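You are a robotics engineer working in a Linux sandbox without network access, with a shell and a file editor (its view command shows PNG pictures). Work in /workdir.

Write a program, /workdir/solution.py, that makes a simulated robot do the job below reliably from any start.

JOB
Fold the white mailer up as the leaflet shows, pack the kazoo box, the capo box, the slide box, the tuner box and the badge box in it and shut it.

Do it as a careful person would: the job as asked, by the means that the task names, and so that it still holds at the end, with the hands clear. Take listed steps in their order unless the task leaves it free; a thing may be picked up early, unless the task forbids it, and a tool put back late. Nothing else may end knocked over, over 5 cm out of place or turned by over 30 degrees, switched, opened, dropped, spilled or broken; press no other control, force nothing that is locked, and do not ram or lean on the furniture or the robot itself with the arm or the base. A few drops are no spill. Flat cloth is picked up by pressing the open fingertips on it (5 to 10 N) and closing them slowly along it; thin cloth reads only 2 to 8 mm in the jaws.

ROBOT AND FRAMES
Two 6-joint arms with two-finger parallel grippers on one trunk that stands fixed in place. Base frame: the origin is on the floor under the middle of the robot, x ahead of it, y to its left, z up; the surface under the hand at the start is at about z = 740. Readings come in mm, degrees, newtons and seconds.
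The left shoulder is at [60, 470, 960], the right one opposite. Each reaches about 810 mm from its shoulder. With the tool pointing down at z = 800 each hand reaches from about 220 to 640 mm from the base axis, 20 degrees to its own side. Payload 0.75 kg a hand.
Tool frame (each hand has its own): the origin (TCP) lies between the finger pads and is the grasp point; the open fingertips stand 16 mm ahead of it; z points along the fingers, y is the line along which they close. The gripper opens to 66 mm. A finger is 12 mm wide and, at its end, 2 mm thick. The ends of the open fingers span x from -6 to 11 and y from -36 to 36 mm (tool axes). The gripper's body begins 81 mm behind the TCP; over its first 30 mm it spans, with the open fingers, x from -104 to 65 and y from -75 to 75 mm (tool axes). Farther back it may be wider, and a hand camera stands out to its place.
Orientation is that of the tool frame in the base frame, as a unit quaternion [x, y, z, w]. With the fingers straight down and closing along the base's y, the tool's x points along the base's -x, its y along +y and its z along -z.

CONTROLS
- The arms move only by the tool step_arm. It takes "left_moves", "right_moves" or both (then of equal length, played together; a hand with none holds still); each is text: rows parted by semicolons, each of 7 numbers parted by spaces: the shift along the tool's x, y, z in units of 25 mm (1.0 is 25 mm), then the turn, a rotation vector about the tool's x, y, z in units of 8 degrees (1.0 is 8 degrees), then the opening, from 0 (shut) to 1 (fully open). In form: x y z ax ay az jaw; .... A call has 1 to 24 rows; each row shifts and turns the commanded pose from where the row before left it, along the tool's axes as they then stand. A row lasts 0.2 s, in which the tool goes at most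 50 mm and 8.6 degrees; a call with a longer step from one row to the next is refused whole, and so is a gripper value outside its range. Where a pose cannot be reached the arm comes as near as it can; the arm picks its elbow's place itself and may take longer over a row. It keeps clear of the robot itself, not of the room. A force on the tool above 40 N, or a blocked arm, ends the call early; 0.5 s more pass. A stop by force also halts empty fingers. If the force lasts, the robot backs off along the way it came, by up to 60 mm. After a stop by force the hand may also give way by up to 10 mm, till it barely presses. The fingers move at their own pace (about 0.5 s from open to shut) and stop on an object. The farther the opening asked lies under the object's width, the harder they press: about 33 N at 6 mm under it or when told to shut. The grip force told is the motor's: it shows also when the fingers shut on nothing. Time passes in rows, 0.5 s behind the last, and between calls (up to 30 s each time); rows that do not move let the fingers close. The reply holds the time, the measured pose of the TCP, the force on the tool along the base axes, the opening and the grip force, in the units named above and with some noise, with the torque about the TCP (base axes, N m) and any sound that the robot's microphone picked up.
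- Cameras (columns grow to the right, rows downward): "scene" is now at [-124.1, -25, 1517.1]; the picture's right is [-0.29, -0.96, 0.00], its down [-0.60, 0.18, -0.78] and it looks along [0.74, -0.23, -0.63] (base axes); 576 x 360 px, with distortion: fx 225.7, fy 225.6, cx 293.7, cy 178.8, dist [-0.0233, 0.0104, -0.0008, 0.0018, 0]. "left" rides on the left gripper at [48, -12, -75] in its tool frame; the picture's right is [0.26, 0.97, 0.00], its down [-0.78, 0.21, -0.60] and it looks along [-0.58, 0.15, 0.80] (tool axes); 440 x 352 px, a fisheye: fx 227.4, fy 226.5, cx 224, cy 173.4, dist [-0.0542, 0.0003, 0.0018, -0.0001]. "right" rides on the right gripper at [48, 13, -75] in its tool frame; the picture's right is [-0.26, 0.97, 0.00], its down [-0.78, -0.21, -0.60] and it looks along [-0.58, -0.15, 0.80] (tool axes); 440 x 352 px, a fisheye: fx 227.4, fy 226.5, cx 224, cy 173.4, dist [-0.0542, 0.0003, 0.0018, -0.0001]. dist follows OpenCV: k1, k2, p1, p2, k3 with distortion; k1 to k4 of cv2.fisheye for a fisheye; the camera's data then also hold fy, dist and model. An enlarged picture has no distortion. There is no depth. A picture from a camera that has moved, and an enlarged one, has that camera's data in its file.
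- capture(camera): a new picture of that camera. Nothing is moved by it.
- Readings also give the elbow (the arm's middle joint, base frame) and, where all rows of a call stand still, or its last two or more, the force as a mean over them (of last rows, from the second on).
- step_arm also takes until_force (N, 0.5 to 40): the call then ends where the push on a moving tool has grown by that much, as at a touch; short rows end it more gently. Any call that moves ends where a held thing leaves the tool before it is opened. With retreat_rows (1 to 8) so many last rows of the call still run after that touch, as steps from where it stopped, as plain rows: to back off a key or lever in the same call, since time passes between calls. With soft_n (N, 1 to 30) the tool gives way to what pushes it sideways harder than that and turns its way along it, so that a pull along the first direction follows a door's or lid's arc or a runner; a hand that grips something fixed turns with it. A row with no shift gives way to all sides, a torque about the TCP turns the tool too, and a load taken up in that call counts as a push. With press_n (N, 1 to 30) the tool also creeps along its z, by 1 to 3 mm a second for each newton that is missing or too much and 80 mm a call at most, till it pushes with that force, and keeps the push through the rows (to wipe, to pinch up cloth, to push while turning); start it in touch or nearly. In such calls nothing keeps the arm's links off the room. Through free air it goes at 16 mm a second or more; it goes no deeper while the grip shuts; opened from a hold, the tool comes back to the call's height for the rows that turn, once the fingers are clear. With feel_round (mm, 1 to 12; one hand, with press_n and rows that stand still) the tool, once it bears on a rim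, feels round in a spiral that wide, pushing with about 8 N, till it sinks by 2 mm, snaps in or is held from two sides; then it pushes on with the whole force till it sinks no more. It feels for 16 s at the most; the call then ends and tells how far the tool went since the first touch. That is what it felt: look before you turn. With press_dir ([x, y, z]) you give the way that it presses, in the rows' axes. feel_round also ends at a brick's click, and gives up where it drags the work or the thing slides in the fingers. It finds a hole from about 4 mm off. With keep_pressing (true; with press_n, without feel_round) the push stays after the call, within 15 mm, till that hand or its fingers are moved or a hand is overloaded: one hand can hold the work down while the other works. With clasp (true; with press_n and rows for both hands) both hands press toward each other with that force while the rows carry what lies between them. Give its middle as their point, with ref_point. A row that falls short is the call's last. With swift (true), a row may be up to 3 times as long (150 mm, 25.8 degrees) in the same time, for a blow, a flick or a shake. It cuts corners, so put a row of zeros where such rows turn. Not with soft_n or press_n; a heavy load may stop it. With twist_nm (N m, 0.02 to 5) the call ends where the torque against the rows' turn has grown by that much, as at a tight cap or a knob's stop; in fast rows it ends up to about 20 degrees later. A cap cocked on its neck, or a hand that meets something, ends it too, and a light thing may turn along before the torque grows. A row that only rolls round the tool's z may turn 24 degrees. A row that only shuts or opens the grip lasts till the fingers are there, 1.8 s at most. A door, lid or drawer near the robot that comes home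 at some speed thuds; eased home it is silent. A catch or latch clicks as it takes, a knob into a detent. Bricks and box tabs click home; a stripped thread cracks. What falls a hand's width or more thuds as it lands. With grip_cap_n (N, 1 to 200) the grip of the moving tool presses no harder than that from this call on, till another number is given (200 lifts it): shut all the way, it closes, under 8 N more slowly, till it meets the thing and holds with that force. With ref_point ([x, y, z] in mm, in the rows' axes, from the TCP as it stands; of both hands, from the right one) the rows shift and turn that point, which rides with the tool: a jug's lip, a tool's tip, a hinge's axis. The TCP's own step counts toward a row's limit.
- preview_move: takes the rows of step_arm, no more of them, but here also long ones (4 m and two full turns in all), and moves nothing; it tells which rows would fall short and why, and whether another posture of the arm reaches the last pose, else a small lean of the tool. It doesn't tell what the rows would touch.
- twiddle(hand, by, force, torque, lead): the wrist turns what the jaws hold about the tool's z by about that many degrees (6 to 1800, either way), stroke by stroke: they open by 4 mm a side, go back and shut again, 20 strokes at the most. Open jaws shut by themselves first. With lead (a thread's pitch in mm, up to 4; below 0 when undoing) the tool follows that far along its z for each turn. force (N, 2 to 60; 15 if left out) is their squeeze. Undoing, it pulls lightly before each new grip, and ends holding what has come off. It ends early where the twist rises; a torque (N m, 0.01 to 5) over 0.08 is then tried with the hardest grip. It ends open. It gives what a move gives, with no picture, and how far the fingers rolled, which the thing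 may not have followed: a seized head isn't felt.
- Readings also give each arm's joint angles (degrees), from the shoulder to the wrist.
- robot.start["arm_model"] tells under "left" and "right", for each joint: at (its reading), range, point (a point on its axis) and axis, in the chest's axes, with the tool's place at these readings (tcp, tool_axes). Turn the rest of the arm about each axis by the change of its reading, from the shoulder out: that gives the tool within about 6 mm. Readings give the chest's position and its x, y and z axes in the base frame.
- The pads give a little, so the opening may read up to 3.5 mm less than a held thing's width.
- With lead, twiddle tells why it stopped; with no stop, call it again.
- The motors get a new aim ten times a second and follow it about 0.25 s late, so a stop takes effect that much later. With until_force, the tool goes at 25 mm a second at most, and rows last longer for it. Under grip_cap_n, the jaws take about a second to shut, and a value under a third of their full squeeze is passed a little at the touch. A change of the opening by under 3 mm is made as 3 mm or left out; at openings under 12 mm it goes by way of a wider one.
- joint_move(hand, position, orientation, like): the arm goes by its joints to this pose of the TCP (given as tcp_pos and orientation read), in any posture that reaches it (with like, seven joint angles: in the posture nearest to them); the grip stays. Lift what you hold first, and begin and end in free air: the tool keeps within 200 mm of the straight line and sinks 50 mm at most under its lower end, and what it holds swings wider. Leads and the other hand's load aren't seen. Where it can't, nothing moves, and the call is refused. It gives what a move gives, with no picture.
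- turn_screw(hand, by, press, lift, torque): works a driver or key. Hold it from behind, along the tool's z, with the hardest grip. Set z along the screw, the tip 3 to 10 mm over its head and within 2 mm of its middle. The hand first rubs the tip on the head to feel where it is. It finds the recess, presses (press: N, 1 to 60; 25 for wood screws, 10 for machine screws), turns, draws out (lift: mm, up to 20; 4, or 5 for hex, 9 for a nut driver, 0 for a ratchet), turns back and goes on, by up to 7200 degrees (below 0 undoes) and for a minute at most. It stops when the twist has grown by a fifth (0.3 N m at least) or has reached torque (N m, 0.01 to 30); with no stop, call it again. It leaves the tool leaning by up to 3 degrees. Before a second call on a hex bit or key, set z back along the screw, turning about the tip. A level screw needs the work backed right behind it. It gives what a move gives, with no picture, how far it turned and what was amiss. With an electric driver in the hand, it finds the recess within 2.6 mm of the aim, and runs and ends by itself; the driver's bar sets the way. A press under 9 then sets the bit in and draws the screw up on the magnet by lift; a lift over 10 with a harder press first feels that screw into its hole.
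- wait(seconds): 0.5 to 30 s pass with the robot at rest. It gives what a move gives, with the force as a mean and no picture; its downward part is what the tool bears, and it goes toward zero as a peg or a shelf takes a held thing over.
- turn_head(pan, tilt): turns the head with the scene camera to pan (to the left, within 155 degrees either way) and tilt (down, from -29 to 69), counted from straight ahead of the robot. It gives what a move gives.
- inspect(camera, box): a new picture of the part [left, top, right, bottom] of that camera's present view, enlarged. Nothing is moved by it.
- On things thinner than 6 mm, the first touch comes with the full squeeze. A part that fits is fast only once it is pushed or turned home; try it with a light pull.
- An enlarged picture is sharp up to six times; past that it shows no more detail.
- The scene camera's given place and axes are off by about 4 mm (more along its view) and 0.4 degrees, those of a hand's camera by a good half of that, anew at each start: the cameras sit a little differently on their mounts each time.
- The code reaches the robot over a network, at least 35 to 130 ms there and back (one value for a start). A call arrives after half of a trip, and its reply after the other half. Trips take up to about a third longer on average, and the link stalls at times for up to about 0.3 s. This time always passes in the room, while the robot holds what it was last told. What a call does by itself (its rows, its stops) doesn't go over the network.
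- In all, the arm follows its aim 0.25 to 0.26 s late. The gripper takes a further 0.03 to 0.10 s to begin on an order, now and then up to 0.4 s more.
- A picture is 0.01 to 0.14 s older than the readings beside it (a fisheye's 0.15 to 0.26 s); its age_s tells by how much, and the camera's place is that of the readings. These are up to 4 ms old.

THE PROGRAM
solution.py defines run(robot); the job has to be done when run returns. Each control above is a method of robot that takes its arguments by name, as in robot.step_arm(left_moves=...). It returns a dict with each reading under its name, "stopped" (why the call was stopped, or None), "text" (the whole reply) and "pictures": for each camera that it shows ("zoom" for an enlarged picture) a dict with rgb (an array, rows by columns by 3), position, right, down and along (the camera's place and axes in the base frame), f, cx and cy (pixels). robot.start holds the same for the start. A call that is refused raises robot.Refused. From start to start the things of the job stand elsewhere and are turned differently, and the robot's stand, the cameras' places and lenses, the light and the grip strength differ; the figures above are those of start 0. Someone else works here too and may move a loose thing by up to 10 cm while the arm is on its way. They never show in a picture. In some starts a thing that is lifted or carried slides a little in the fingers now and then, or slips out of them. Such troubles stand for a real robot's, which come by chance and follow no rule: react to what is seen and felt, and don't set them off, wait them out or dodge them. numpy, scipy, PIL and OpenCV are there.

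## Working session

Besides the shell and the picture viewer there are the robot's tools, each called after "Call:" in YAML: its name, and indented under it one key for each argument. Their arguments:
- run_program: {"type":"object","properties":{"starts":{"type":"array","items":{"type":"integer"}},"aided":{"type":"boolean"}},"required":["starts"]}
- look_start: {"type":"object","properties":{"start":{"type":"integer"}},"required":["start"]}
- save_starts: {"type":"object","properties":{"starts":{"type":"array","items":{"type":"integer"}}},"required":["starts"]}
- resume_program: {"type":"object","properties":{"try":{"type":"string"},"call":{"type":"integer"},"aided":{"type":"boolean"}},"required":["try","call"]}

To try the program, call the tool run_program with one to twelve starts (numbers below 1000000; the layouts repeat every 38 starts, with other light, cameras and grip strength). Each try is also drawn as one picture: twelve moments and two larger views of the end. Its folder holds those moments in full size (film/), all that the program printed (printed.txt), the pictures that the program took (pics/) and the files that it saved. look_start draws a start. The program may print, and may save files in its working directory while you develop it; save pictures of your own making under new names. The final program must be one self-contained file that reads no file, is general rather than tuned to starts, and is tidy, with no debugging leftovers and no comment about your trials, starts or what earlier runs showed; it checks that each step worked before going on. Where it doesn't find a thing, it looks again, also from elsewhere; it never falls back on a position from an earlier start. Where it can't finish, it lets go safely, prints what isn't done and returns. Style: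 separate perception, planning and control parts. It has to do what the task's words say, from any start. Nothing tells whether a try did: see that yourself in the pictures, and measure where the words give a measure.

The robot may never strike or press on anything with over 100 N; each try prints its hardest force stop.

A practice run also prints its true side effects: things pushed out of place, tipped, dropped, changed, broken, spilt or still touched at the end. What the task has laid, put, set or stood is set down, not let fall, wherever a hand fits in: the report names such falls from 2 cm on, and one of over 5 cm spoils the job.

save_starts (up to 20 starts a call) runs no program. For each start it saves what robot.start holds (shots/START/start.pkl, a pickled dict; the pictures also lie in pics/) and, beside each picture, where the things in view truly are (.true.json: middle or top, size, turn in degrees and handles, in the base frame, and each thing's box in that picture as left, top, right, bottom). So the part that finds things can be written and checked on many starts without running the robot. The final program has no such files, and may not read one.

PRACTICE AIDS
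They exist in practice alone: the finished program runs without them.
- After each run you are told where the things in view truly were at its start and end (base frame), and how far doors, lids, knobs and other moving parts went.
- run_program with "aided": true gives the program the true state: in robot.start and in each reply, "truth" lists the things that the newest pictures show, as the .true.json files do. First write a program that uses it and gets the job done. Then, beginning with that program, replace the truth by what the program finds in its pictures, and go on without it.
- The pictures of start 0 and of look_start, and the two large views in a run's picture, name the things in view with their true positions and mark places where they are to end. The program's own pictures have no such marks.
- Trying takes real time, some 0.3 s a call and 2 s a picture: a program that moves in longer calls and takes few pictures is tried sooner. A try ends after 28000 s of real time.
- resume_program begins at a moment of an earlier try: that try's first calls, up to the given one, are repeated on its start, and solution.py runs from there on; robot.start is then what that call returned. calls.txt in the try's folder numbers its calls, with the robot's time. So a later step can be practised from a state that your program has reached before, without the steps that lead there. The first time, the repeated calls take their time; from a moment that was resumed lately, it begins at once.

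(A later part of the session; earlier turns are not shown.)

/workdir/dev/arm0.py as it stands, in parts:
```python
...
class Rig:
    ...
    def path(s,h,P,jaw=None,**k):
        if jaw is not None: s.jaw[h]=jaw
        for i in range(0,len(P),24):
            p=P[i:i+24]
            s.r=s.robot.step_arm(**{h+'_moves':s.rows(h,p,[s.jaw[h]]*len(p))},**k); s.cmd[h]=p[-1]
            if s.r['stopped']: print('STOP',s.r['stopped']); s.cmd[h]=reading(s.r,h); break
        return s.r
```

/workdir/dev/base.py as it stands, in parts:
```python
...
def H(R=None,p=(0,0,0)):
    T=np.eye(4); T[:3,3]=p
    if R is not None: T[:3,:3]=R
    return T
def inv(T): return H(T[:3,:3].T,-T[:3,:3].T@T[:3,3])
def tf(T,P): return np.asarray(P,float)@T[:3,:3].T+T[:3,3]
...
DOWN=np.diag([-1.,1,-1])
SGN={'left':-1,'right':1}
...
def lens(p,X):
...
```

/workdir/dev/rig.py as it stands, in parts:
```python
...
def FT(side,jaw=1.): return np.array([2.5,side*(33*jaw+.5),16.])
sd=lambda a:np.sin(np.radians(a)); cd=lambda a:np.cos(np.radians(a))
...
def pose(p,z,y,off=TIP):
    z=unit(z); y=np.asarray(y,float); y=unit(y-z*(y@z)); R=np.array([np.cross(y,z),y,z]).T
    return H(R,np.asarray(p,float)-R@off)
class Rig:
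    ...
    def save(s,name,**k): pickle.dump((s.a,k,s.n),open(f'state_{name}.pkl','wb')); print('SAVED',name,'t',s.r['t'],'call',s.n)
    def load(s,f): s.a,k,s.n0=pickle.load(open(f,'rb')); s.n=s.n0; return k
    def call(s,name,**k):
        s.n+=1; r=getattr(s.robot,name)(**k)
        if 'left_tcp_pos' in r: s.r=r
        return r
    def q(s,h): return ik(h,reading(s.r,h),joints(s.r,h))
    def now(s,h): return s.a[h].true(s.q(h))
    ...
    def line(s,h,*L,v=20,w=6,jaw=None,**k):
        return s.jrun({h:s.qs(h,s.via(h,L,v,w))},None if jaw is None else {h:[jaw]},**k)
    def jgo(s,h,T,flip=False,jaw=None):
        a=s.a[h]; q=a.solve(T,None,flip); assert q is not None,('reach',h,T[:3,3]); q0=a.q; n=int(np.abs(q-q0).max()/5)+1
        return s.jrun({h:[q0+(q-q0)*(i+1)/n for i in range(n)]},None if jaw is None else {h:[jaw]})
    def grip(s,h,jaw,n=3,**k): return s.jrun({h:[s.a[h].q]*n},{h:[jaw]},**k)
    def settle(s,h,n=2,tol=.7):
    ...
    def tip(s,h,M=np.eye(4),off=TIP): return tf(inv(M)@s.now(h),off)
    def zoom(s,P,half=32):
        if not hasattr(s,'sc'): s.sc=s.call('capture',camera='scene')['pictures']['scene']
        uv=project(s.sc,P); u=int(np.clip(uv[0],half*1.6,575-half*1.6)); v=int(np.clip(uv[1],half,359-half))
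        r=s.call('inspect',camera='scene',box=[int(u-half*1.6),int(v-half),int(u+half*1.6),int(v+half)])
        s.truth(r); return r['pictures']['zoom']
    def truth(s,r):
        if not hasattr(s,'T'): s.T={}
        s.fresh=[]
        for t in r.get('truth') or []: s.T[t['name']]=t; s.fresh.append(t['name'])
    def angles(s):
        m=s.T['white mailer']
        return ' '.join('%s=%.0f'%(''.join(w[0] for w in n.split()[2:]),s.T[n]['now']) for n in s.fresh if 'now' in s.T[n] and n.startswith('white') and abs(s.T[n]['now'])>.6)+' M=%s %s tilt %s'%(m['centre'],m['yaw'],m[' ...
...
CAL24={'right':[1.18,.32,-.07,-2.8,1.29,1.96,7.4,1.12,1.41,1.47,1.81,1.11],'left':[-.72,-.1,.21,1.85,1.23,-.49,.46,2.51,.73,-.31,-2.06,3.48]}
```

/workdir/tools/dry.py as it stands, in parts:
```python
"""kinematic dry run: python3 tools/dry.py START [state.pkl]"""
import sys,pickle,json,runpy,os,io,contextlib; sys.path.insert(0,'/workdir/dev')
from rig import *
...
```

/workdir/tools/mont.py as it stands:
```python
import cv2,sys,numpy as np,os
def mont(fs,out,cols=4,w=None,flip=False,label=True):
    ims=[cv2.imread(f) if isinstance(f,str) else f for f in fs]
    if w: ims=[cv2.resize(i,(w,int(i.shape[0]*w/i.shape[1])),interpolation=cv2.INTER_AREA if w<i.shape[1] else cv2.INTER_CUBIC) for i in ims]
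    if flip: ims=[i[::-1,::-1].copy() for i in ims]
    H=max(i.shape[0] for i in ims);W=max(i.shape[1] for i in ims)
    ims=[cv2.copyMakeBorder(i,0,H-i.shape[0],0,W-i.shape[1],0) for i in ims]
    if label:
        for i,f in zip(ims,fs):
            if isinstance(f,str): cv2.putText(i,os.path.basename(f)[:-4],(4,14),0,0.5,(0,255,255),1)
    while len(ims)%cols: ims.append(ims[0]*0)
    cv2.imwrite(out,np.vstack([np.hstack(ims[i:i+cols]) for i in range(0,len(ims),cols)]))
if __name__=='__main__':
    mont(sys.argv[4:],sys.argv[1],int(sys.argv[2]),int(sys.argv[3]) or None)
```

Call:
run_program:
  starts: [24]
  aided: true

```text
start 24: the program ran to its end; ended at 38 s after 22 calls; force stops 0; side effects: none; picture: runs/017_start24/film.png
truly, at the start (base frame, mm): white mailer middle [394.0, -132.0, 741.0], turned -165.0 degrees; kazoo box middle [549.0, 202.0, 760.0], turned -100.0 degrees; white mailer inside top [395.0, -134.0, 743.0], turned -165.0 degrees; capo box middle [478.0, 219.0, 759.0], turned -107.0 degrees; slide box middle [407.0, 236.0, 761.0], turned -98.0 degrees; tuner box middle [342.0, 297.0, 760.0], turned -106.0 degrees; badge box middle [322.0, 211.0, 758.0], turned -99.0 degrees; white mailer front wall middle [364.0, -18.0, 741.0], turned to -0.0 degrees (shut 90.0, open 0.0); order board middle [434.0, 230.0, 744.0], turned -103.0 degrees; white mailer wall top middle [357.0, 11.0, 741.0], turned to -0.0 degrees (shut 90.0, open 0.0); white mailer inner wall middle [349.0, 39.0, 741.0], turned to -0.0 degrees (shut 90.0, open 0.0); white mailer right front ear middle [236.0, -52.0, 741.0], turned to -0.0 degrees (shut 90.0, open 0.0); white mailer right side middle [265.0, -166.0, 741.0], turned to 0.0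 degrees (shut 90.0, open 0.0); white mailer left front ear middle [493.0, 15.0, 741.0], turned to -0.0 degrees (shut 90.0, open 0.0); white mailer left side middle [523.0, -99.0, 741.0], turned to 0.0 degrees (shut 90.0, open 0.0); white mailer back wall middle [424.0, -247.0, 741.0], turned to -0.0 degrees (shut 90.0, open 0.0)
truly, at the end (base frame, mm): white mailer middle [390.0, -134.0, 741.0], turned -164.0 degrees; kazoo box middle [549.0, 202.0, 760.0], turned -100.0 degrees; white mailer inside top [391.0, -136.0, 743.0], turned -164.0 degrees; capo box middle [478.0, 219.0, 759.0], turned -107.0 degrees; slide box middle [407.0, 236.0, 761.0], turned -98.0 degrees; tuner box middle [342.0, 297.0, 760.0], turned -106.0 degrees; badge box middle [322.0, 211.0, 758.0], turned -99.0 degrees; white mailer left side middle [518.0, -96.0, 742.0], turned to 0.2 degrees (shut 90.0, open 0.0); white mailer left back ear middle [551.0, -209.0, 742.0], turned to 0.3 degrees (shut 90.0, open 0.0); white mailer back wall middle [423.0, -247.0, 741.0], turned to 0.0 degrees (shut 90.0, open 0.0); white mailer left front ear middle [485.0, 16.0, 742.0], turned to 0.0 degrees (shut 90.0, open 0.0); white mailer front wall middle [357.0, -20.0, 742.0], turned to 0.0 degrees (shut 90.0, open 0.0); white mailer wall top middle [348.0, 8.0, 742.0], turned to 0.0 degrees (shut 90.0, open 0.0); white mailer left lid wing middle [574.0, -325.0, 742.0], turned to 0.1 degrees (shut 90.0, open 0.0); white mailer lid middle [455.0, -356.0, 741.0], turned to -0.0 degrees (shut 90.0, open 0.0); white mailer inner wall middle [340.0, 36.0, 742.0], turned to 0.0 degrees (shut 90.0, open 0.0)
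truly, parts that move: white mailer front wall turns from 90 (shut) to 0 (open) degrees: -0 at the start, -0 to 0.2 on the way, 0 at the end; white mailer wall top turns from 90 (shut) to 0 (open) degrees: -0 at the start, -0 to -0 on the way, 0 at the end; white mailer inner wall turns from 90 (shut) to 0 (open) degrees: -0 at the start, -0 to -0 on the way, 0 at the end; white mailer right front ear turns from 90 (shut) to 0 (open) degrees: -0 at the start, -0 to -0 on the way, -0 at the end; white mailer right side turns from 90 (shut) to 0 (open) degrees: 0 at the start, 0 to 0 on the way, 0 at the end; white mailer left front ear turns from 90 (shut) to 0 (open) degrees: -0 at the start, -0 to -0 on the way, 0 at the end; white mailer left side turns from 90 (shut) to 0 (open) degrees: 0 at the start, 0 to 9.7 on the way, 0.2 at the end; white mailer back wall turns from 90 (shut) to 0 (open) degrees: -0 at the start, -0 to 0.1 on the way, 0 at the end
p_pos: [254.7, 352.0, 1007.7]
left_orientation: [0.005, 0.999, -0.002, 0.035]
left_contact_force: [2.1, -2.2, 0.7]
left_mean force: [2.32, -2.11, 1.21]
left_ft_torque: [0.04, 0.12, 0.03]
left_opening: 66.1
left_finger_force: 0.0
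left_joint angles: [32.9, -26.5, 0.0, 125.7, -2.0, 77.3, 32.7]
left_elbow: [-6.8, 513.9, 1254.9]
right_tcp_pos: [527.6, -124.5, 757.7]
right_orientation: [0.79, -0.613, -0.032, 0.0]
right_contact_force: [0.1, 1.0, 16.0]
right_mean force: [-2.36, -1.79, 12.56]
right_still pressing with: 15
right_ft_torque: [-0.19, 0.03, -0.08]
right_opening: 64.1
right_finger_force: 0.0
right_joint angles: [35.3, 64.1, 0.0, 41.4, 3.6, 75.6, -70.1]
right_elbow: [301.9, -298.9, 1036.9]
right joints allow a turn about the tool's z of: [240.0, -100.0]
chest position: [-0.3, -0.1, 960.0]
chest axes: [[1.0, 0.0, 0.0005], [0.0, 1.0, 0.0001], [-0.0005, -0.0001, 1.0]]
head pan, tilt: [7.4, 42.2]
press 13.6 [-97.2  31.5   0.6] [0.1, 1.0, 16.0] 64.1 0.0  M=[394.0, -132.0, 741.0] -165.0 tilt 0
shut 19.3 [-100.4   30.6    0.4] [-10.4, -7.9, 13.9] 60.3 8.5  M=[397.0, -131.0, 741.0] -165.0 tilt 0
SAVED a t 19.3 call 12
4 21.3 [-104.5   28.6    0.2] [5.4, 2.5, 17.7] 59.4 8.1 ls=10 M=[400.0, -129.0, 741.0] -165.0 tilt 0
9 23.6 [-104.3   26.    -1.2] [3.6, 2.4, 13.9] 42.6 1.9  M=[407.0, -124.0, 741.0] -165.0 tilt 0
14 25.2 [-106.    23.5   -5. ] [3.2, 3.5, 16.0] 21.8 1.1  M=[418.0, -119.0, 741.0] -165.0 tilt 0
t: 25.2
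left_tcp_pos: [254.8, 352.1, 1007.8]
left_orientation: [0.005, 0.999, -0.002, 0.036]
left_contact_force: [1.3, -1.7, 0.4]
left_ft_torque: [0.05, 0.07, 0.03]
left_opening: 66.1
left_finger_force: 0.0
left_joint angles: [32.9, -26.6, 0.0, 125.8, -2.0, 77.3, 32.7]
left_elbow: [-8.0, 513.9, 1254.9]
right_tcp_pos: [525.9, -119.2, 762.7]
right_orientation: [0.781, -0.606, 0.067, -0.135]
right_contact_force: [3.2, 3.5, 16.0]
right_still pressing with: 15
right_ft_torque: [-0.39, 0.46, -0.02]
right_opening: 21.8
right_finger_force: 1.1
right_joint angles: [38.2, 49.9, 0.0, 71.2, -5.5, 42.1, -62.7]
right_elbow: [270.0, -303.9, 1108.0]
right joints allow a turn about the tool's z of: [230.0, -110.0]
chest position: [-0.3, 0.0, 960.0]
chest axes: [[1.0, 0.0, 0.0004], [0.0, 1.0, 0.0], [-0.0004, 0.0, 1.0]]
head pan, tilt: [7.4, 42.2]
SAVED b t 25.2 call 18
up 27.2 [-71.2  31.2  60.4] [0.0, 0.6, -3.8] 65.8 0.0  M=[390.0, -134.0, 741.0] -164.0 tilt 0
wait 37.9 [-73.1  29.2  64.7] [4.1, 2.3, -3.1] 65.8 0.1  M=[390.0, -134.0, 741.0] -164.0 tilt 0
SAVED c t 37.9 call 22
```

```bash
cd /workdir; cat >> dev/rig.py <<'E'
def handzoom(g,h,off,half=36):
    p=g.robot.start['pictures'][h] if h in g.robot.start.get('pictures',{}) else pickle.load(open('/workdir/shots/24/start.pkl','rb'))['pictures'][h]
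    s=SGN[h]; C=H(np.array([[-.26*s,.97,0],[-.78,-.21*s,-.6],[-.58,-.15*s,.8]]).T,[48,12.5*s,-75])
    u,v=lens(p,tf(inv(C),off)); r=g.call('inspect',camera=h,box=[int(u-half),int(v-half),int(u+half),int(v+half)]); g.truth(r); return r['pictures']['zoom']
E
cat > solution.py <<'E'
import sys; sys.path.insert(0,'/workdir/dev')
from rig import *
def run(robot):
    g=Rig(robot); g.truth(robot.start); M=g.M()
    for h in SGN: g.a[h].cal=np.array(CAL24[h])
    L,R='left','right'; h=R; a=g.a[h]
    g.jgo(L,H(DOWN,[250,350,1000]))
    def rep(s,o,z=True):
        if z: handzoom(g,h,FT(-1,g.r[h+'_opening']/66),30)
        g.zoom(tf(M,[-130,40,0])); print(s,g.tip(h,M,o),g.r[h+'_contact_force'][2],g.r[h+'_opening'],g.r[h+'_finger_force'],g.angles()[:-7])
    for t0,cap,F in ((-4,8,18),(-5,8,18),(-6,8,18)):
        M=g.M(); P=lambda *a,**k: M@pose(*a,**k); print('T0',t0)
        j=64/66; o=FT(1,j)
        W=lambda z,t,o,x=-96: P([x,30,z],[-sd(t),0,-cd(t)],[1,0,0],o)
        g.jgo(h,W(60,t0,o),jaw=j); g.line(h,W(12,t0,o)); g.settle(h)
        g.line(h,W(1,t0,o),v=3)
        a.F=np.array([0,0,-F*1.]); a.Fp=o; g.grip(h,j,n=2); rep('press',o)
        g.grip(h,0.,n=1,grip_cap_n=cap); o=FT(1,g.r[h+'_opening']/66); rep('shut',o); a.Fp=o
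        ok=True
        for t in (3,9,15,22,30,40):
            if g.r[h+'_opening']<45: ok=False; break
            g.line(h,W(1,t,o),w=2); rep(t,o,t<20)
        a.F*=0
        g.line(h,W(100,t,o,-80),jaw=1.); rep('up',o,0)
        if ok: break
    g.save('c')
E
python3 tools/dry.py 24
```

```text
dry ok 14 calls 76 rows
```

Call:
run_program:
  starts: [24]
  aided: true

```text
start 24: the program ran to its end; ended at 62 s after 60 calls; force stops 0; side effects: none; picture: runs/018_start24/film.png
truly, at the start (base frame, mm): white mailer middle [394.0, -132.0, 741.0], turned -165.0 degrees; kazoo box middle [549.0, 202.0, 760.0], turned -100.0 degrees; white mailer inside top [395.0, -134.0, 743.0], turned -165.0 degrees; capo box middle [478.0, 219.0, 759.0], turned -107.0 degrees; slide box middle [407.0, 236.0, 761.0], turned -98.0 degrees; tuner box middle [342.0, 297.0, 760.0], turned -106.0 degrees; badge box middle [322.0, 211.0, 758.0], turned -99.0 degrees; white mailer front wall middle [364.0, -18.0, 741.0], turned to -0.0 degrees (shut 90.0, open 0.0); order board middle [434.0, 230.0, 744.0], turned -103.0 degrees; white mailer wall top middle [357.0, 11.0, 741.0], turned to -0.0 degrees (shut 90.0, open 0.0); white mailer inner wall middle [349.0, 39.0, 741.0], turned to -0.0 degrees (shut 90.0, open 0.0); white mailer right front ear middle [236.0, -52.0, 741.0], turned to -0.0 degrees (shut 90.0, open 0.0); white mailer right side middle [265.0, -166.0, 741.0], turned to 0.0 degrees (shut 90.0, open 0.0); white mailer left front ear middle [493.0, 15.0, 741.0], turned to -0.0 degrees (shut 90.0, open 0.0); white mailer left side middle [523.0, -99.0, 741.0], turned to 0.0 degrees (shut 90.0, open 0.0); white mailer back wall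 middle [424.0, -247.0, 741.0], turned to -0.0 degrees (shut 90.0, open 0.0)
truly, at the end (base frame, mm): white mailer middle [348.0, -147.0, 741.0], turned -167.0 degrees; kazoo box middle [549.0, 202.0, 760.0], turned -100.0 degrees; white mailer inside top [349.0, -149.0, 743.0], turned -167.0 degrees; capo box middle [478.0, 219.0, 759.0], turned -107.0 degrees; slide box middle [407.0, 236.0, 761.0], turned -98.0 degrees; tuner box middle [342.0, 297.0, 760.0], turned -106.0 degrees; badge box middle [322.0, 211.0, 758.0], turned -99.0 degrees; white mailer left side middle [478.0, -117.0, 742.0], turned to 0.1 degrees (shut 90.0, open 0.0); white mailer left back ear middle [504.0, -231.0, 742.0], turned to 1.1 degrees (shut 90.0, open 0.0); white mailer left front ear middle [451.0, -2.0, 742.0], turned to 0.6 degrees (shut 90.0, open 0.0); white mailer back wall middle [375.0, -262.0, 741.0], turned to -0.0 degrees (shut 90.0, open 0.0); white mailer front wall middle [321.0, -32.0, 742.0], turned to 0.2 degrees (shut 90.0, open 0.0); white mailer left lid wing middle [521.0, -348.0, 742.0], turned to 0.1 degrees (shut 90.0, open 0.0); white mailer wall top middle [315.0, -3.0, 742.0], turned to -0.0 degrees (shut 90.0, open 0.0); white mailer inner wall middle [308.0, 26.0, 742.0], turned to 0.0 degrees (shut 90.0, open 0.0); white mailer lid middle [400.0, -372.0, 741.0], turned to 0.0 degrees (shut 90.0, open 0.0)
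truly, parts that move: white mailer front wall turns from 90 (shut) to 0 (open) degrees: -0 at the start, -0 to 0.3 on the way, 0.2 at the end; white mailer wall top turns from 90 (shut) to 0 (open) degrees: -0 at the start, -0.1 to -0 on the way, -0 at the end; white mailer inner wall turns from 90 (shut) to 0 (open) degrees: -0 at the start, -0 to -0 on the way, 0 at the end; white mailer right front ear turns from 90 (shut) to 0 (open) degrees: -0 at the start, -0 to -0 on the way, -0 at the end; white mailer right side turns from 90 (shut) to 0 (open) degrees: 0 at the start, 0 to 0.1 on the way, 0.1 at the end; white mailer left front ear turns from 90 (shut) to 0 (open) degrees: -0 at the start, -0 to 0.6 on the way, 0.6 at the end; white mailer left side turns from 90 (shut) to 0 (open) degrees: 0 at the start, -0.3 to 11.6 on the way, 0.1 at the end; white mailer back wall turns from 90 (shut) to 0 (open) degrees: -0 at the start, -0.1 to 0.1 on the way, -0 at the end
T0 -4
press [-104.8   33.8    0.3] 16.6 66.1 0.0  M=[394.0, -132.0, 741.0] -165.0
shut [-107.4   34.     0.5] 19.6 54.2 5.4  M=[397.0, -132.0, 741.0] -165.0
3 [-96.3  37.2   0.7] 10.9 52.8 5.4 ls=6 M=[387.0, -137.0, 741.0] -166.0
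9 [-94.8  37.    0.4] 11.1 52.5 4.7 ls=11 M=[386.0, -138.0, 741.0] -166.0
15 [-86.2  36.   -1.6] 12.1 36.5 0.0  M=[384.0, -137.0, 741.0] -166.0
up [-74.7  29.4  97.7] -2.5 66.1 0.0  M=[373.0, -139.0, 742.0] -165.0
T0 -5
press [-98.1  28.7   3.9] 28.2 63.8 0.1 lbe=1 M=[377.0, -138.0, 742.0] -165.0
shut [-138.7   34.6    0.3] 21.2 0.0 4.2 lbe=1 M=[358.0, -150.0, 742.0] -165.0
up [-77.3  29.6  99.1] 0.2 66.1 0.0 lbe=1 M=[375.0, -141.0, 742.0] -165.0
T0 -6
press [-96.4  30.9   3.1] 33.1 62.9 0.1 lbe=1 M=[375.0, -141.0, 742.0] -165.0
shut [-111.3   31.3    0.4] 21.3 47.8 6.6 lbe=1 M=[376.0, -140.0, 741.0] -165.0
3 [-97.4  35.6   1. ] 10.3 47.6 5.6 ls=7 lbe=1 M=[364.0, -147.0, 741.0] -166.0
9 [-93.3  35.2   1.3] 8.5 47.3 6.0 ls=12 lbe=1 M=[360.0, -147.0, 741.0] -166.0
15 [-82.7  32.4  -2.4] 2.5 20.0 0.0 lbe=1 M=[360.0, -144.0, 741.0] -167.0
up [-73.6  31.9  96.4] -2.1 65.8 0.1 lbe=1 M=[348.0, -147.0, 741.0] -167.0
SAVED c t 61.7 call 60
```

```bash
cd /workdir; python3 - <<'E'
import glob,json,os
f=[x for x in sorted(glob.glob('runs/018_start24/pics/*zoom.png'))]
from PIL import Image
f=[x for x in f if Image.open(x).size==(440,440)]
print(len(f)); os.system('python3 tools/mont.py view/a.png 4 380 '+' '.join(f))
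E
```

```text
12
```

View /workdir/view/a.png

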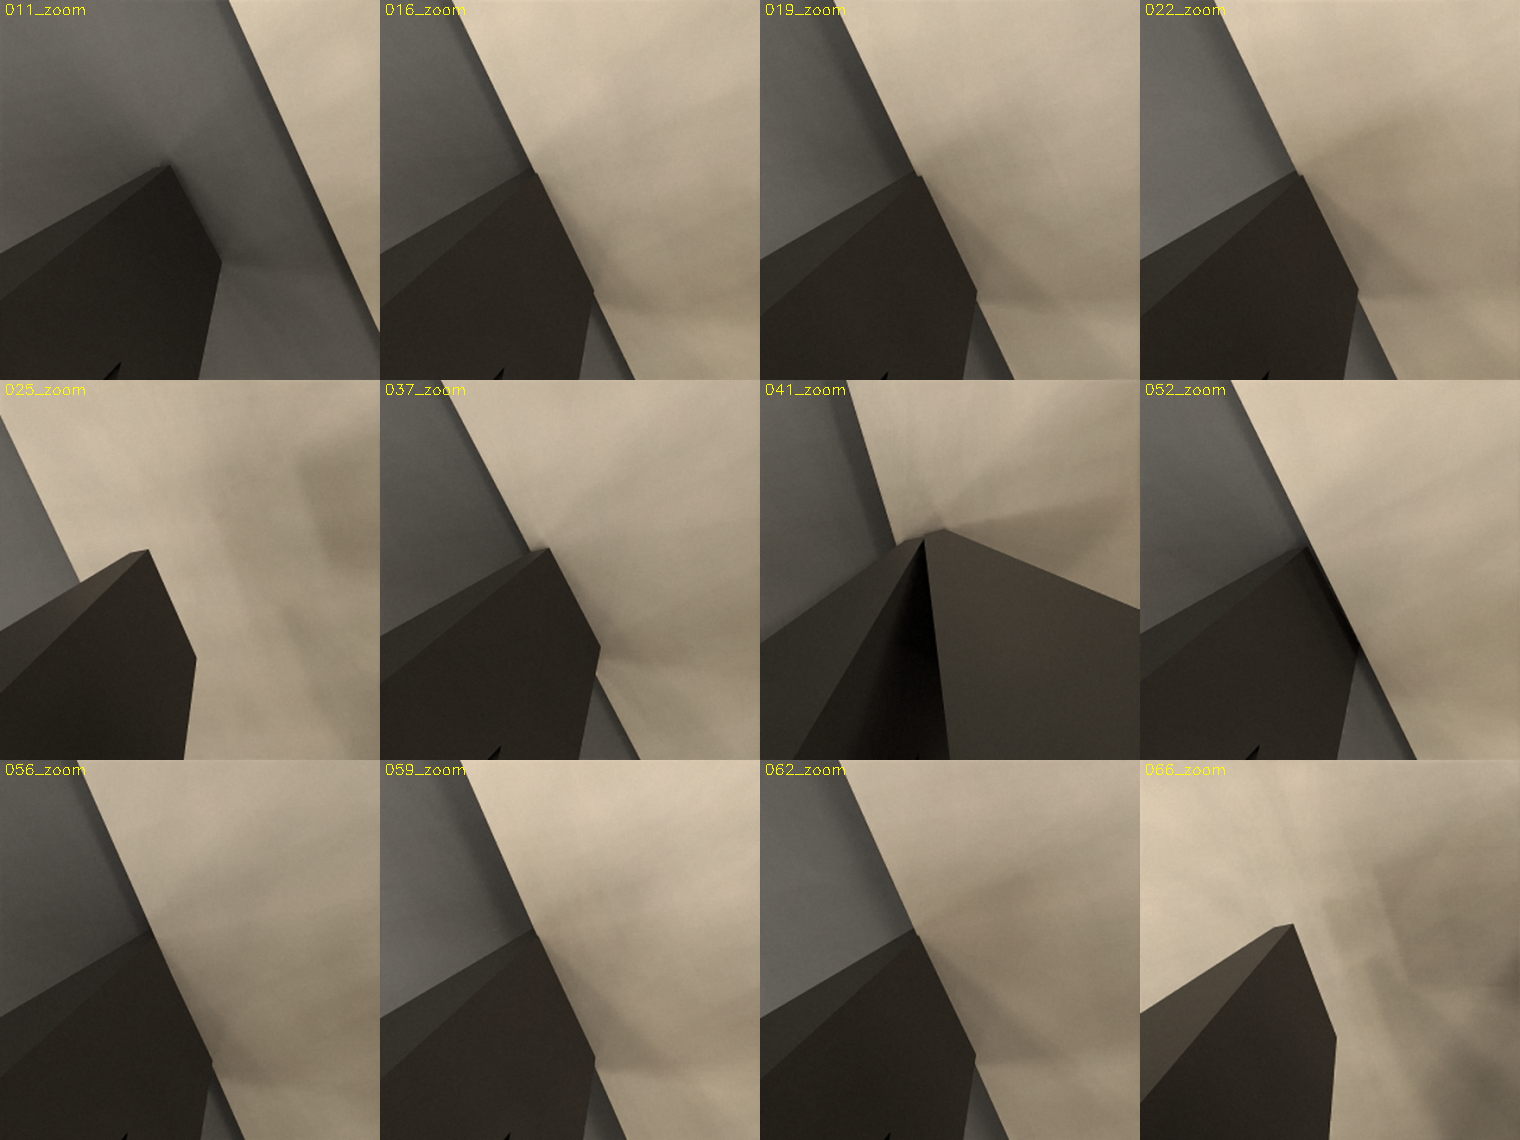

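```bash
cd /workdir; cat > solution.py <<'E'
import sys; sys.path.insert(0,'/workdir/dev')
from rig import *
def run(robot):
    g=Rig(robot); g.truth(robot.start); M=g.M()
    for h in SGN: g.a[h].cal=np.array(CAL24[h])
    L,R='left','right'; h=R; a=g.a[h]
    g.jgo(L,H(DOWN,[250,350,1000]))
    def rep(s,o,z=True):
        if z: handzoom(g,h,FT(-1,g.r[h+'_opening']/66),30)
        g.zoom(tf(M,[-130,40,0])); print(s,g.tip(h,M,o),g.r[h+'_contact_force'][2],g.r[h+'_opening'],g.r[h+'_finger_force'],g.angles()[:-7])
    for t0,cap,F in ((-3,8,15),):
        M=g.M(); P=lambda *a,**k: M@pose(*a,**k); print('T0',t0)
        j=64/66; o=FT(1,j)
        W=lambda z,t,o,x=-98: P([x,30,z],[-sd(t),0,-cd(t)],[1,0,0],o)
        g.jgo(h,W(60,t0,o),jaw=j); g.line(h,W(12,t0,o)); g.settle(h)
        g.line(h,W(1,t0,o),v=3)
        a.F=np.array([0,0,-F*1.]); a.Fp=o; g.grip(h,j,n=2); rep('press',o)
        g.grip(h,0.,n=1,grip_cap_n=cap); o=FT(1,g.r[h+'_opening']/66); rep('shut',o); a.Fp=o
        g.save('a',o=o)
        t=42
        g.line(h,W(1,t,o),w=7); rep(t,o)
        g.save('b',o=o)
        g.grip(h,1.,n=1); rep('open',o)
        a.F*=0
        g.line(h,W(100,t,o,-80),jaw=1.); rep('up',o,0)
    g.call('wait',seconds=10); rep('wait',o,0)
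    g.save('c')
E
python3 tools/dry.py 24
```

```text
dry ok 10 calls 57 rows
```

Call:
run_program:
  starts: [24]
  aided: true

```text
start 24: the program ran to its end; ended at 36 s after 24 calls; force stops 0; side effects: none; picture: runs/019_start24/film.png
truly, at the start (base frame, mm): white mailer middle [394.0, -132.0, 741.0], turned -165.0 degrees; kazoo box middle [549.0, 202.0, 760.0], turned -100.0 degrees; white mailer inside top [395.0, -134.0, 743.0], turned -165.0 degrees; capo box middle [478.0, 219.0, 759.0], turned -107.0 degrees; slide box middle [407.0, 236.0, 761.0], turned -98.0 degrees; tuner box middle [342.0, 297.0, 760.0], turned -106.0 degrees; badge box middle [322.0, 211.0, 758.0], turned -99.0 degrees; white mailer front wall middle [364.0, -18.0, 741.0], turned to -0.0 degrees (shut 90.0, open 0.0); order board middle [434.0, 230.0, 744.0], turned -103.0 degrees; white mailer wall top middle [357.0, 11.0, 741.0], turned to -0.0 degrees (shut 90.0, open 0.0); white mailer inner wall middle [349.0, 39.0, 741.0], turned to -0.0 degrees (shut 90.0, open 0.0); white mailer right front ear middle [236.0, -52.0, 741.0], turned to -0.0 degrees (shut 90.0, open 0.0); white mailer right side middle [265.0, -166.0, 741.0], turned to 0.0 degrees (shut 90.0, open 0.0); white mailer left front ear middle [493.0, 15.0, 741.0], turned to -0.0 degrees (shut 90.0, open 0.0); white mailer left side middle [523.0, -99.0, 741.0], turned to 0.0 degrees (shut 90.0, open 0.0); white mailer back wall middle [424.0, -247.0, 741.0], turned to -0.0 degrees (shut 90.0, open 0.0)
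truly, at the end (base frame, mm): white mailer middle [385.0, -136.0, 742.0], turned -166.0 degrees; kazoo box middle [549.0, 202.0, 760.0], turned -100.0 degrees; white mailer inside top [386.0, -137.0, 743.0], turned -166.0 degrees; capo box middle [478.0, 219.0, 759.0], turned -107.0 degrees; slide box middle [407.0, 236.0, 761.0], turned -98.0 degrees; tuner box middle [342.0, 297.0, 760.0], turned -106.0 degrees; badge box middle [322.0, 211.0, 758.0], turned -99.0 degrees; white mailer left side middle [514.0, -102.0, 742.0], turned to 0.2 degrees (shut 90.0, open 0.0); white mailer left back ear middle [544.0, -216.0, 742.0], turned to 0.4 degrees (shut 90.0, open 0.0); white mailer back wall middle [415.0, -250.0, 742.0], turned to -0.0 degrees (shut 90.0, open 0.0); white mailer left front ear middle [485.0, 11.0, 742.0], turned to 0.1 degrees (shut 90.0, open 0.0); white mailer front wall middle [356.0, -21.0, 742.0], turned to 0.2 degrees (shut 90.0, open 0.0); white mailer wall top middle [348.0, 8.0, 742.0], turned to -0.0 degrees (shut 90.0, open 0.0); white mailer left lid wing middle [563.0, -332.0, 742.0], turned to 0.0 degrees (shut 90.0, open 0.0); white mailer lid middle [443.0, -360.0, 741.0], turned to 0.0 degrees (shut 90.0, open 0.0); white mailer inner wall middle [341.0, 36.0, 742.0], turned to 0.0 degrees (shut 90.0, open 0.0)
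truly, parts that move: white mailer front wall turns from 90 (shut) to 0 (open) degrees: -0 at the start, -0 to 0.2 on the way, 0.2 at the end; white mailer wall top turns from 90 (shut) to 0 (open) degrees: -0 at the start, -0 to -0 on the way, -0 at the end; white mailer inner wall turns from 90 (shut) to 0 (open) degrees: -0 at the start, -0 to -0 on the way, 0 at the end; white mailer right front ear turns from 90 (shut) to 0 (open) degrees: -0 at the start, -0 to -0 on the way, -0 at the end; white mailer right side turns from 90 (shut) to 0 (open) degrees: 0 at the start, 0 to 0 on the way, 0 at the end; white mailer left front ear turns from 90 (shut) to 0 (open) degrees: -0 at the start, -0 to 0.1 on the way, 0.1 at the end; white mailer left side turns from 90 (shut) to 0 (open) degrees: 0 at the start, 0 to 0.2 on the way, 0.2 at the end; white mailer back wall turns from 90 (shut) to 0 (open) degrees: -0 at the start, -0 to 0.1 on the way, -0 at the end
T0 -3
press [-96.4  32.5   0.3] 21.3 64.7 0.0  M=[394.0, -132.0, 741.0] -165.0
shut [-97.3  32.7   0.3] 21.9 62.1 7.2  M=[396.0, -132.0, 741.0] -165.0
SAVED a t 19.1 call 14
42 [-85.9  32.8  -6.1] 4.0 38.3 0.1  M=[393.0, -134.0, 741.0] -166.0
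SAVED b t 21.3 call 17
open [-89.5  32.4   2.1] 5.4 65.0 0.0  M=[387.0, -135.0, 741.0] -166.0
up [-74.5  33.6  96.9] -4.2 65.8 0.0  M=[385.0, -136.0, 742.0] -166.0
wait [-73.   33.4  98.1] -3.2 65.8 0.0  M=[385.0, -136.0, 742.0] -166.0
SAVED c t 36.2 call 24
```

```bash
cd /workdir; cat > solution.py <<'E'
import sys; sys.path.insert(0,'/workdir/dev')
from rig import *
def run(robot):
    g=Rig(robot); g.truth(robot.start); M=g.M()
    for h in SGN: g.a[h].cal=np.array(CAL24[h])
    L,R='left','right'; h=R; a=g.a[h]
    g.jgo(L,H(DOWN,[250,350,1000]))
    def rep(s,o,z=True):
        if z: handzoom(g,h,FT(-1,g.r[h+'_opening']/66),14)
        g.zoom(tf(M,[-130,40,0])); R_=M[:3,:3].T@g.now(h)[:3,2]
        print(s,g.tip(h,M,o),'%.1f'%np.degrees(np.arcsin(-R_[0])),g.r[h+'_contact_force'],g.r[h+'_opening'],g.r[h+'_finger_force'],g.angles()[:-7],(g.q(h)-a.qc).round(2).tolist())
    for t0,cap,F in ((-3,8,20),):
        M=g.M(); P=lambda *a,**k: M@pose(*a,**k); print('T0',t0)
        j=64/66; o=FT(1,j)
        W=lambda z,t,o,x=-98: P([x,30,z],[-sd(t),0,-cd(t)],[1,0,0],o)
        g.jgo(h,W(60,t0,o),jaw=j); g.line(h,W(12,t0,o)); g.settle(h)
        g.line(h,W(1,t0,o),v=3)
        a.F=np.array([0,0,-15.]); a.Fp=o; g.grip(h,j,n=2); rep('press',o)
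        g.grip(h,0.,n=1,grip_cap_n=cap); o=FT(1,g.r[h+'_opening']/66); rep('shut',o); a.Fp=o
        a.F=np.array([0,0,-F*1.])
        for t in (-1,1,3,3,3,6,9,12,15,18,21,24,28,32,36,40):
            g.line(h,W(1,t,o),w=1.01); 
            if t==3: g.call('wait',seconds=5)
            rep(t,o)
            if g.r[h+'_opening']<45: break
        g.grip(h,1.,n=1); rep('open',o)
        a.F*=0
        g.line(h,W(100,t,o,-80),jaw=1.); rep('up',o,0)
E
python3 tools/dry.py 24
```

```text
dry ok 25 calls 96 rows
```

Call:
run_program:
  starts: [24]
  aided: true

```text
start 24: the program ran to its end; ended at 59 s after 64 calls; force stops 0; side effects: none; picture: runs/020_start24/film.png
truly, at the start (base frame, mm): white mailer middle [394.0, -132.0, 741.0], turned -165.0 degrees; kazoo box middle [549.0, 202.0, 760.0], turned -100.0 degrees; white mailer inside top [395.0, -134.0, 743.0], turned -165.0 degrees; capo box middle [478.0, 219.0, 759.0], turned -107.0 degrees; slide box middle [407.0, 236.0, 761.0], turned -98.0 degrees; tuner box middle [342.0, 297.0, 760.0], turned -106.0 degrees; badge box middle [322.0, 211.0, 758.0], turned -99.0 degrees; white mailer front wall middle [364.0, -18.0, 741.0], turned to -0.0 degrees (shut 90.0, open 0.0); order board middle [434.0, 230.0, 744.0], turned -103.0 degrees; white mailer wall top middle [357.0, 11.0, 741.0], turned to -0.0 degrees (shut 90.0, open 0.0); white mailer inner wall middle [349.0, 39.0, 741.0], turned to -0.0 degrees (shut 90.0, open 0.0); white mailer right front ear middle [236.0, -52.0, 741.0], turned to -0.0 degrees (shut 90.0, open 0.0); white mailer right side middle [265.0, -166.0, 741.0], turned to 0.0 degrees (shut 90.0, open 0.0); white mailer left front ear middle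 [493.0, 15.0, 741.0], turned to -0.0 degrees (shut 90.0, open 0.0); white mailer left side middle [523.0, -99.0, 741.0], turned to 0.0 degrees (shut 90.0, open 0.0); white mailer back wall middle [424.0, -247.0, 741.0], turned to -0.0 degrees (shut 90.0, open 0.0)
truly, at the end (base frame, mm): white mailer middle [376.0, -138.0, 741.0], turned -166.0 degrees; kazoo box middle [549.0, 202.0, 760.0], turned -100.0 degrees; white mailer inside top [377.0, -139.0, 743.0], turned -166.0 degrees; capo box middle [478.0, 219.0, 759.0], turned -107.0 degrees; slide box middle [407.0, 236.0, 761.0], turned -98.0 degrees; tuner box middle [342.0, 297.0, 760.0], turned -106.0 degrees; badge box middle [322.0, 211.0, 758.0], turned -99.0 degrees; white mailer left side middle [505.0, -107.0, 747.0], turned to 11.5 degrees (shut 90.0, open 0.0); white mailer left back ear middle [533.0, -221.0, 747.0], turned to 0.1 degrees (shut 90.0, open 0.0); white mailer back wall middle [404.0, -253.0, 741.0], turned to -0.0 degrees (shut 90.0, open 0.0); white mailer left front ear middle [478.0, 8.0, 747.0], turned to -0.0 degrees (shut 90.0, open 0.0); white mailer front wall middle [349.0, -23.0, 742.0], turned to 0.2 degrees (shut 90.0, open 0.0); white mailer wall top middle [342.0, 6.0, 742.0], turned to -0.0 degrees (shut 90.0, open 0.0); white mailer left lid wing middle [551.0, -337.0, 742.0], turned to 0.0 degrees (shut 90.0, open 0.0); white mailer inner wall middle [335.0, 35.0, 742.0], turned to -0.0 degrees (shut 90.0, open 0.0); white mailer lid middle [431.0, -363.0, 741.0], turned to 0.0 degrees (shut 90.0, open 0.0)
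truly, parts that move: white mailer front wall turns from 90 (shut) to 0 (open) degrees: -0 at the start, -0 to 0.3 on the way, 0.2 at the end; white mailer wall top turns from 90 (shut) to 0 (open) degrees: -0 at the start, -0 to -0 on the way, -0 at the end; white mailer inner wall turns from 90 (shut) to 0 (open) degrees: -0 at the start, -0 to -0 on the way, -0 at the end; white mailer right front ear turns from 90 (shut) to 0 (open) degrees: -0 at the start, -0 to -0 on the way, -0 at the end; white mailer right side turns from 90 (shut) to 0 (open) degrees: 0 at the start, 0 to 0 on the way, 0 at the end; white mailer left front ear turns from 90 (shut) to 0 (open) degrees: -0 at the start, -0 to -0 on the way, -0 at the end; white mailer left side turns from 90 (shut) to 0 (open) degrees: 0 at the start, 0 to 33.4 on the way, 11.5 at the end; white mailer back wall turns from 90 (shut) to 0 (open) degrees: -0 at the start, -0 to 0.1 on the way, -0 at the end
T0 -3
press [-97.2  31.3   0.4] -2.4 [-8.4, -3.6, 18.4] 66.1 0.1  M=[394.0, -132.0, 741.0] -165.0 [0.3, -2.61, -0.96, 1.59, 0.78, 0.28]
shut [-97.2  31.4   0. ] -2.3 [4.5, 6.7, 20.4] 61.5 8.8  M=[395.0, -132.0, 741.0] -165.0 [0.55, -2.89, -0.34, 1.07, 0.5, 0.33]
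-1 [-97.   31.4   0.5] -0.2 [14.3, 12.9, 13.3] 61.5 8.6 ls=3 M=[395.0, -132.0, 741.0] -165.0 [0.24, -1.09, -1.91, 1.22, 1.07, 0.02]
1 [-97.1  31.4   0.4] 1.7 [13.4, 12.2, 14.4] 61.5 8.0 ls=5 M=[395.0, -132.0, 741.0] -165.0 [0.08, -1.04, -1.99, 1.3, 0.8, -0.19]
3 [-96.7  31.6   0.4] 3.9 [9.6, 8.1, 14.0] 61.2 7.3 ls=8 M=[395.0, -133.0, 741.0] -165.0 [0.03, -1.36, -1.38, 1.07, -0.01, -0.2]
3 [-96.5  32.1   0.5] 3.9 [7.8, 6.1, 12.5] 61.2 7.1 ls=8 M=[394.0, -133.0, 741.0] -165.0 [0.04, -1.39, -1.33, 0.9, 0.04, -0.12]
3 [-96.3  32.2   0.5] 3.9 [5.4, 4.3, 13.5] 61.2 7.5 ls=8 M=[394.0, -133.0, 741.0] -165.0 [0.04, -1.46, -1.19, 0.9, -0.03, -0.13]
6 [-96.1  32.1   0.7] 6.3 [14.3, 11.3, 13.2] 60.9 6.3 ls=11 M=[394.0, -133.0, 741.0] -166.0 [-0.05, -0.9, -2.33, 0.7, 0.76, -0.23]
9 [-94.2  32.9   0.5] 8.8 [15.1, 10.7, 10.8] 60.9 6.2 ls=14 M=[393.0, -134.0, 741.0] -166.0 [-0.2, -0.97, -2.16, 0.62, 0.63, -0.49]
12 [-92.   33.5   0.3] 11.6 [14.9, 8.8, 12.6] 60.6 5.5 ls=17 M=[391.0, -135.0, 741.0] -166.0 [-0.25, -1.26, -1.58, 0.3, 0.14, -0.39]
15 [-90.9  33.5   0.3] 14.0 [15.1, 8.9, 11.7] 60.3 9.2 ls=19 M=[390.0, -135.0, 741.0] -166.0 [-0.32, -1.06, -2.08, 0.3, 0.6, -0.73]
18 [-89.8  33.6   0.2] 16.7 [13.0, 7.5, 13.6] 60.0 8.8 ls=22 M=[388.0, -135.0, 741.0] -166.0 [-0.39, -1.06, -2.15, 0.28, 0.59, -1.0]
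21 [-87.9  33.6   0.2] 19.4 [13.8, 7.1, 12.2] 59.7 7.3 ls=26 M=[387.0, -135.0, 741.0] -166.0 [-0.42, -1.28, -1.8, 0.32, 0.25, -1.2]
24 [-86.8  33.8   0.1] 22.1 [13.9, 8.3, 12.4] 59.4 6.7 ls=29 M=[386.0, -135.0, 741.0] -167.0 [-0.4, -1.3, -1.89, 0.23, 0.4, -1.15]
28 [-85.1  33.8  -0.2] 26.2 [12.8, 7.6, 13.1] 58.9 5.0 ls=33 M=[384.0, -135.0, 741.0] -167.0 [-0.44, -1.61, -1.27, 0.33, -0.47, -1.61]
32 [-77.2  33.6  -5.8] 28.9 [3.5, 2.3, 11.0] 35.4 0.1 ls=12 M=[387.0, -134.0, 741.0] -167.0 [-0.07, -1.43, -0.74, 0.95, 0.19, -0.93]
open [-82.3  33.2   2.1] 29.9 [-0.4, -1.8, 4.8] 65.5 0.0 ls=12 M=[378.0, -136.0, 741.0] -167.0 [-0.24, -2.17, -0.88, 0.44, 0.0, -0.66]
up [-68.9  33.1  95.5] 30.7 [7.6, 6.7, -3.9] 66.1 0.1 ls=12 M=[376.0, -138.0, 741.0] -166.0 [0.07, 1.31, -0.28, -0.03, -0.15, 0.61]
```

```bash
cd /workdir; cat > solution.py <<'E'
import sys; sys.path.insert(0,'/workdir/dev')
from rig import *
def run(robot):
    g=Rig(robot); g.truth(robot.start); M=g.M()
    for h in SGN: g.a[h].cal=np.array(CAL24[h])
    L,R='left','right'; h=R; a=g.a[h]
    g.jgo(L,H(DOWN,[250,350,1000]))
    def rep(s):
        g.zoom(tf(M,[-130,40,0])); R_=M[:3,:3].T@g.now(h)[:3,2]
        print(s,g.tip(h,g.M(),FT(1,g.r[h+'_opening']/66)),'%.0f'%np.degrees(np.arcsin(-R_[0])),g.r[h+'_contact_force'][2],g.r[h+'_opening'],g.r[h+'_finger_force'],g.angles()[:-7])
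    for n,(t0,cap,F) in enumerate(((-3,12,22),(0,12,20),(0,12,15))):
        M=g.M(); P=lambda *a,**k: M@pose(*a,**k); print('T0',t0)
        j=64/66; o=FT(1,j)
        W=lambda z,t,o,x=-98: P([x,30,z],[-sd(t),0,-cd(t)],[1,0,0],o)
        g.jgo(h,W(80,t0,o),jaw=j); g.line(h,W(12,t0,o)); g.settle(h)
        g.line(h,W(1,t0,o),v=3)
        a.F=np.array([0,0,-15.]); a.Fp=o; g.grip(h,j,n=2)
        g.grip(h,0.,n=1,grip_cap_n=cap); o=FT(1,g.r[h+'_opening']/66); rep('shut'); a.Fp=o
        a.F=np.array([0,0,-F*1.])
        for t in (12,26,40):
            g.line(h,W(1,t,o),w=1.5); rep(t)
        a.F*=0
        g.line(h,W(4,t,o)); g.grip(h,1.,n=1); rep('open')
        g.line(h,W(70,t,o,-40),W(120,0,o),jaw=1.); rep('up')
        g.save(str(n))
    g.call('wait',seconds=20); rep('wait')
E
python3 tools/dry.py 24
```

```text
dry ok 35 calls 200 rows
```

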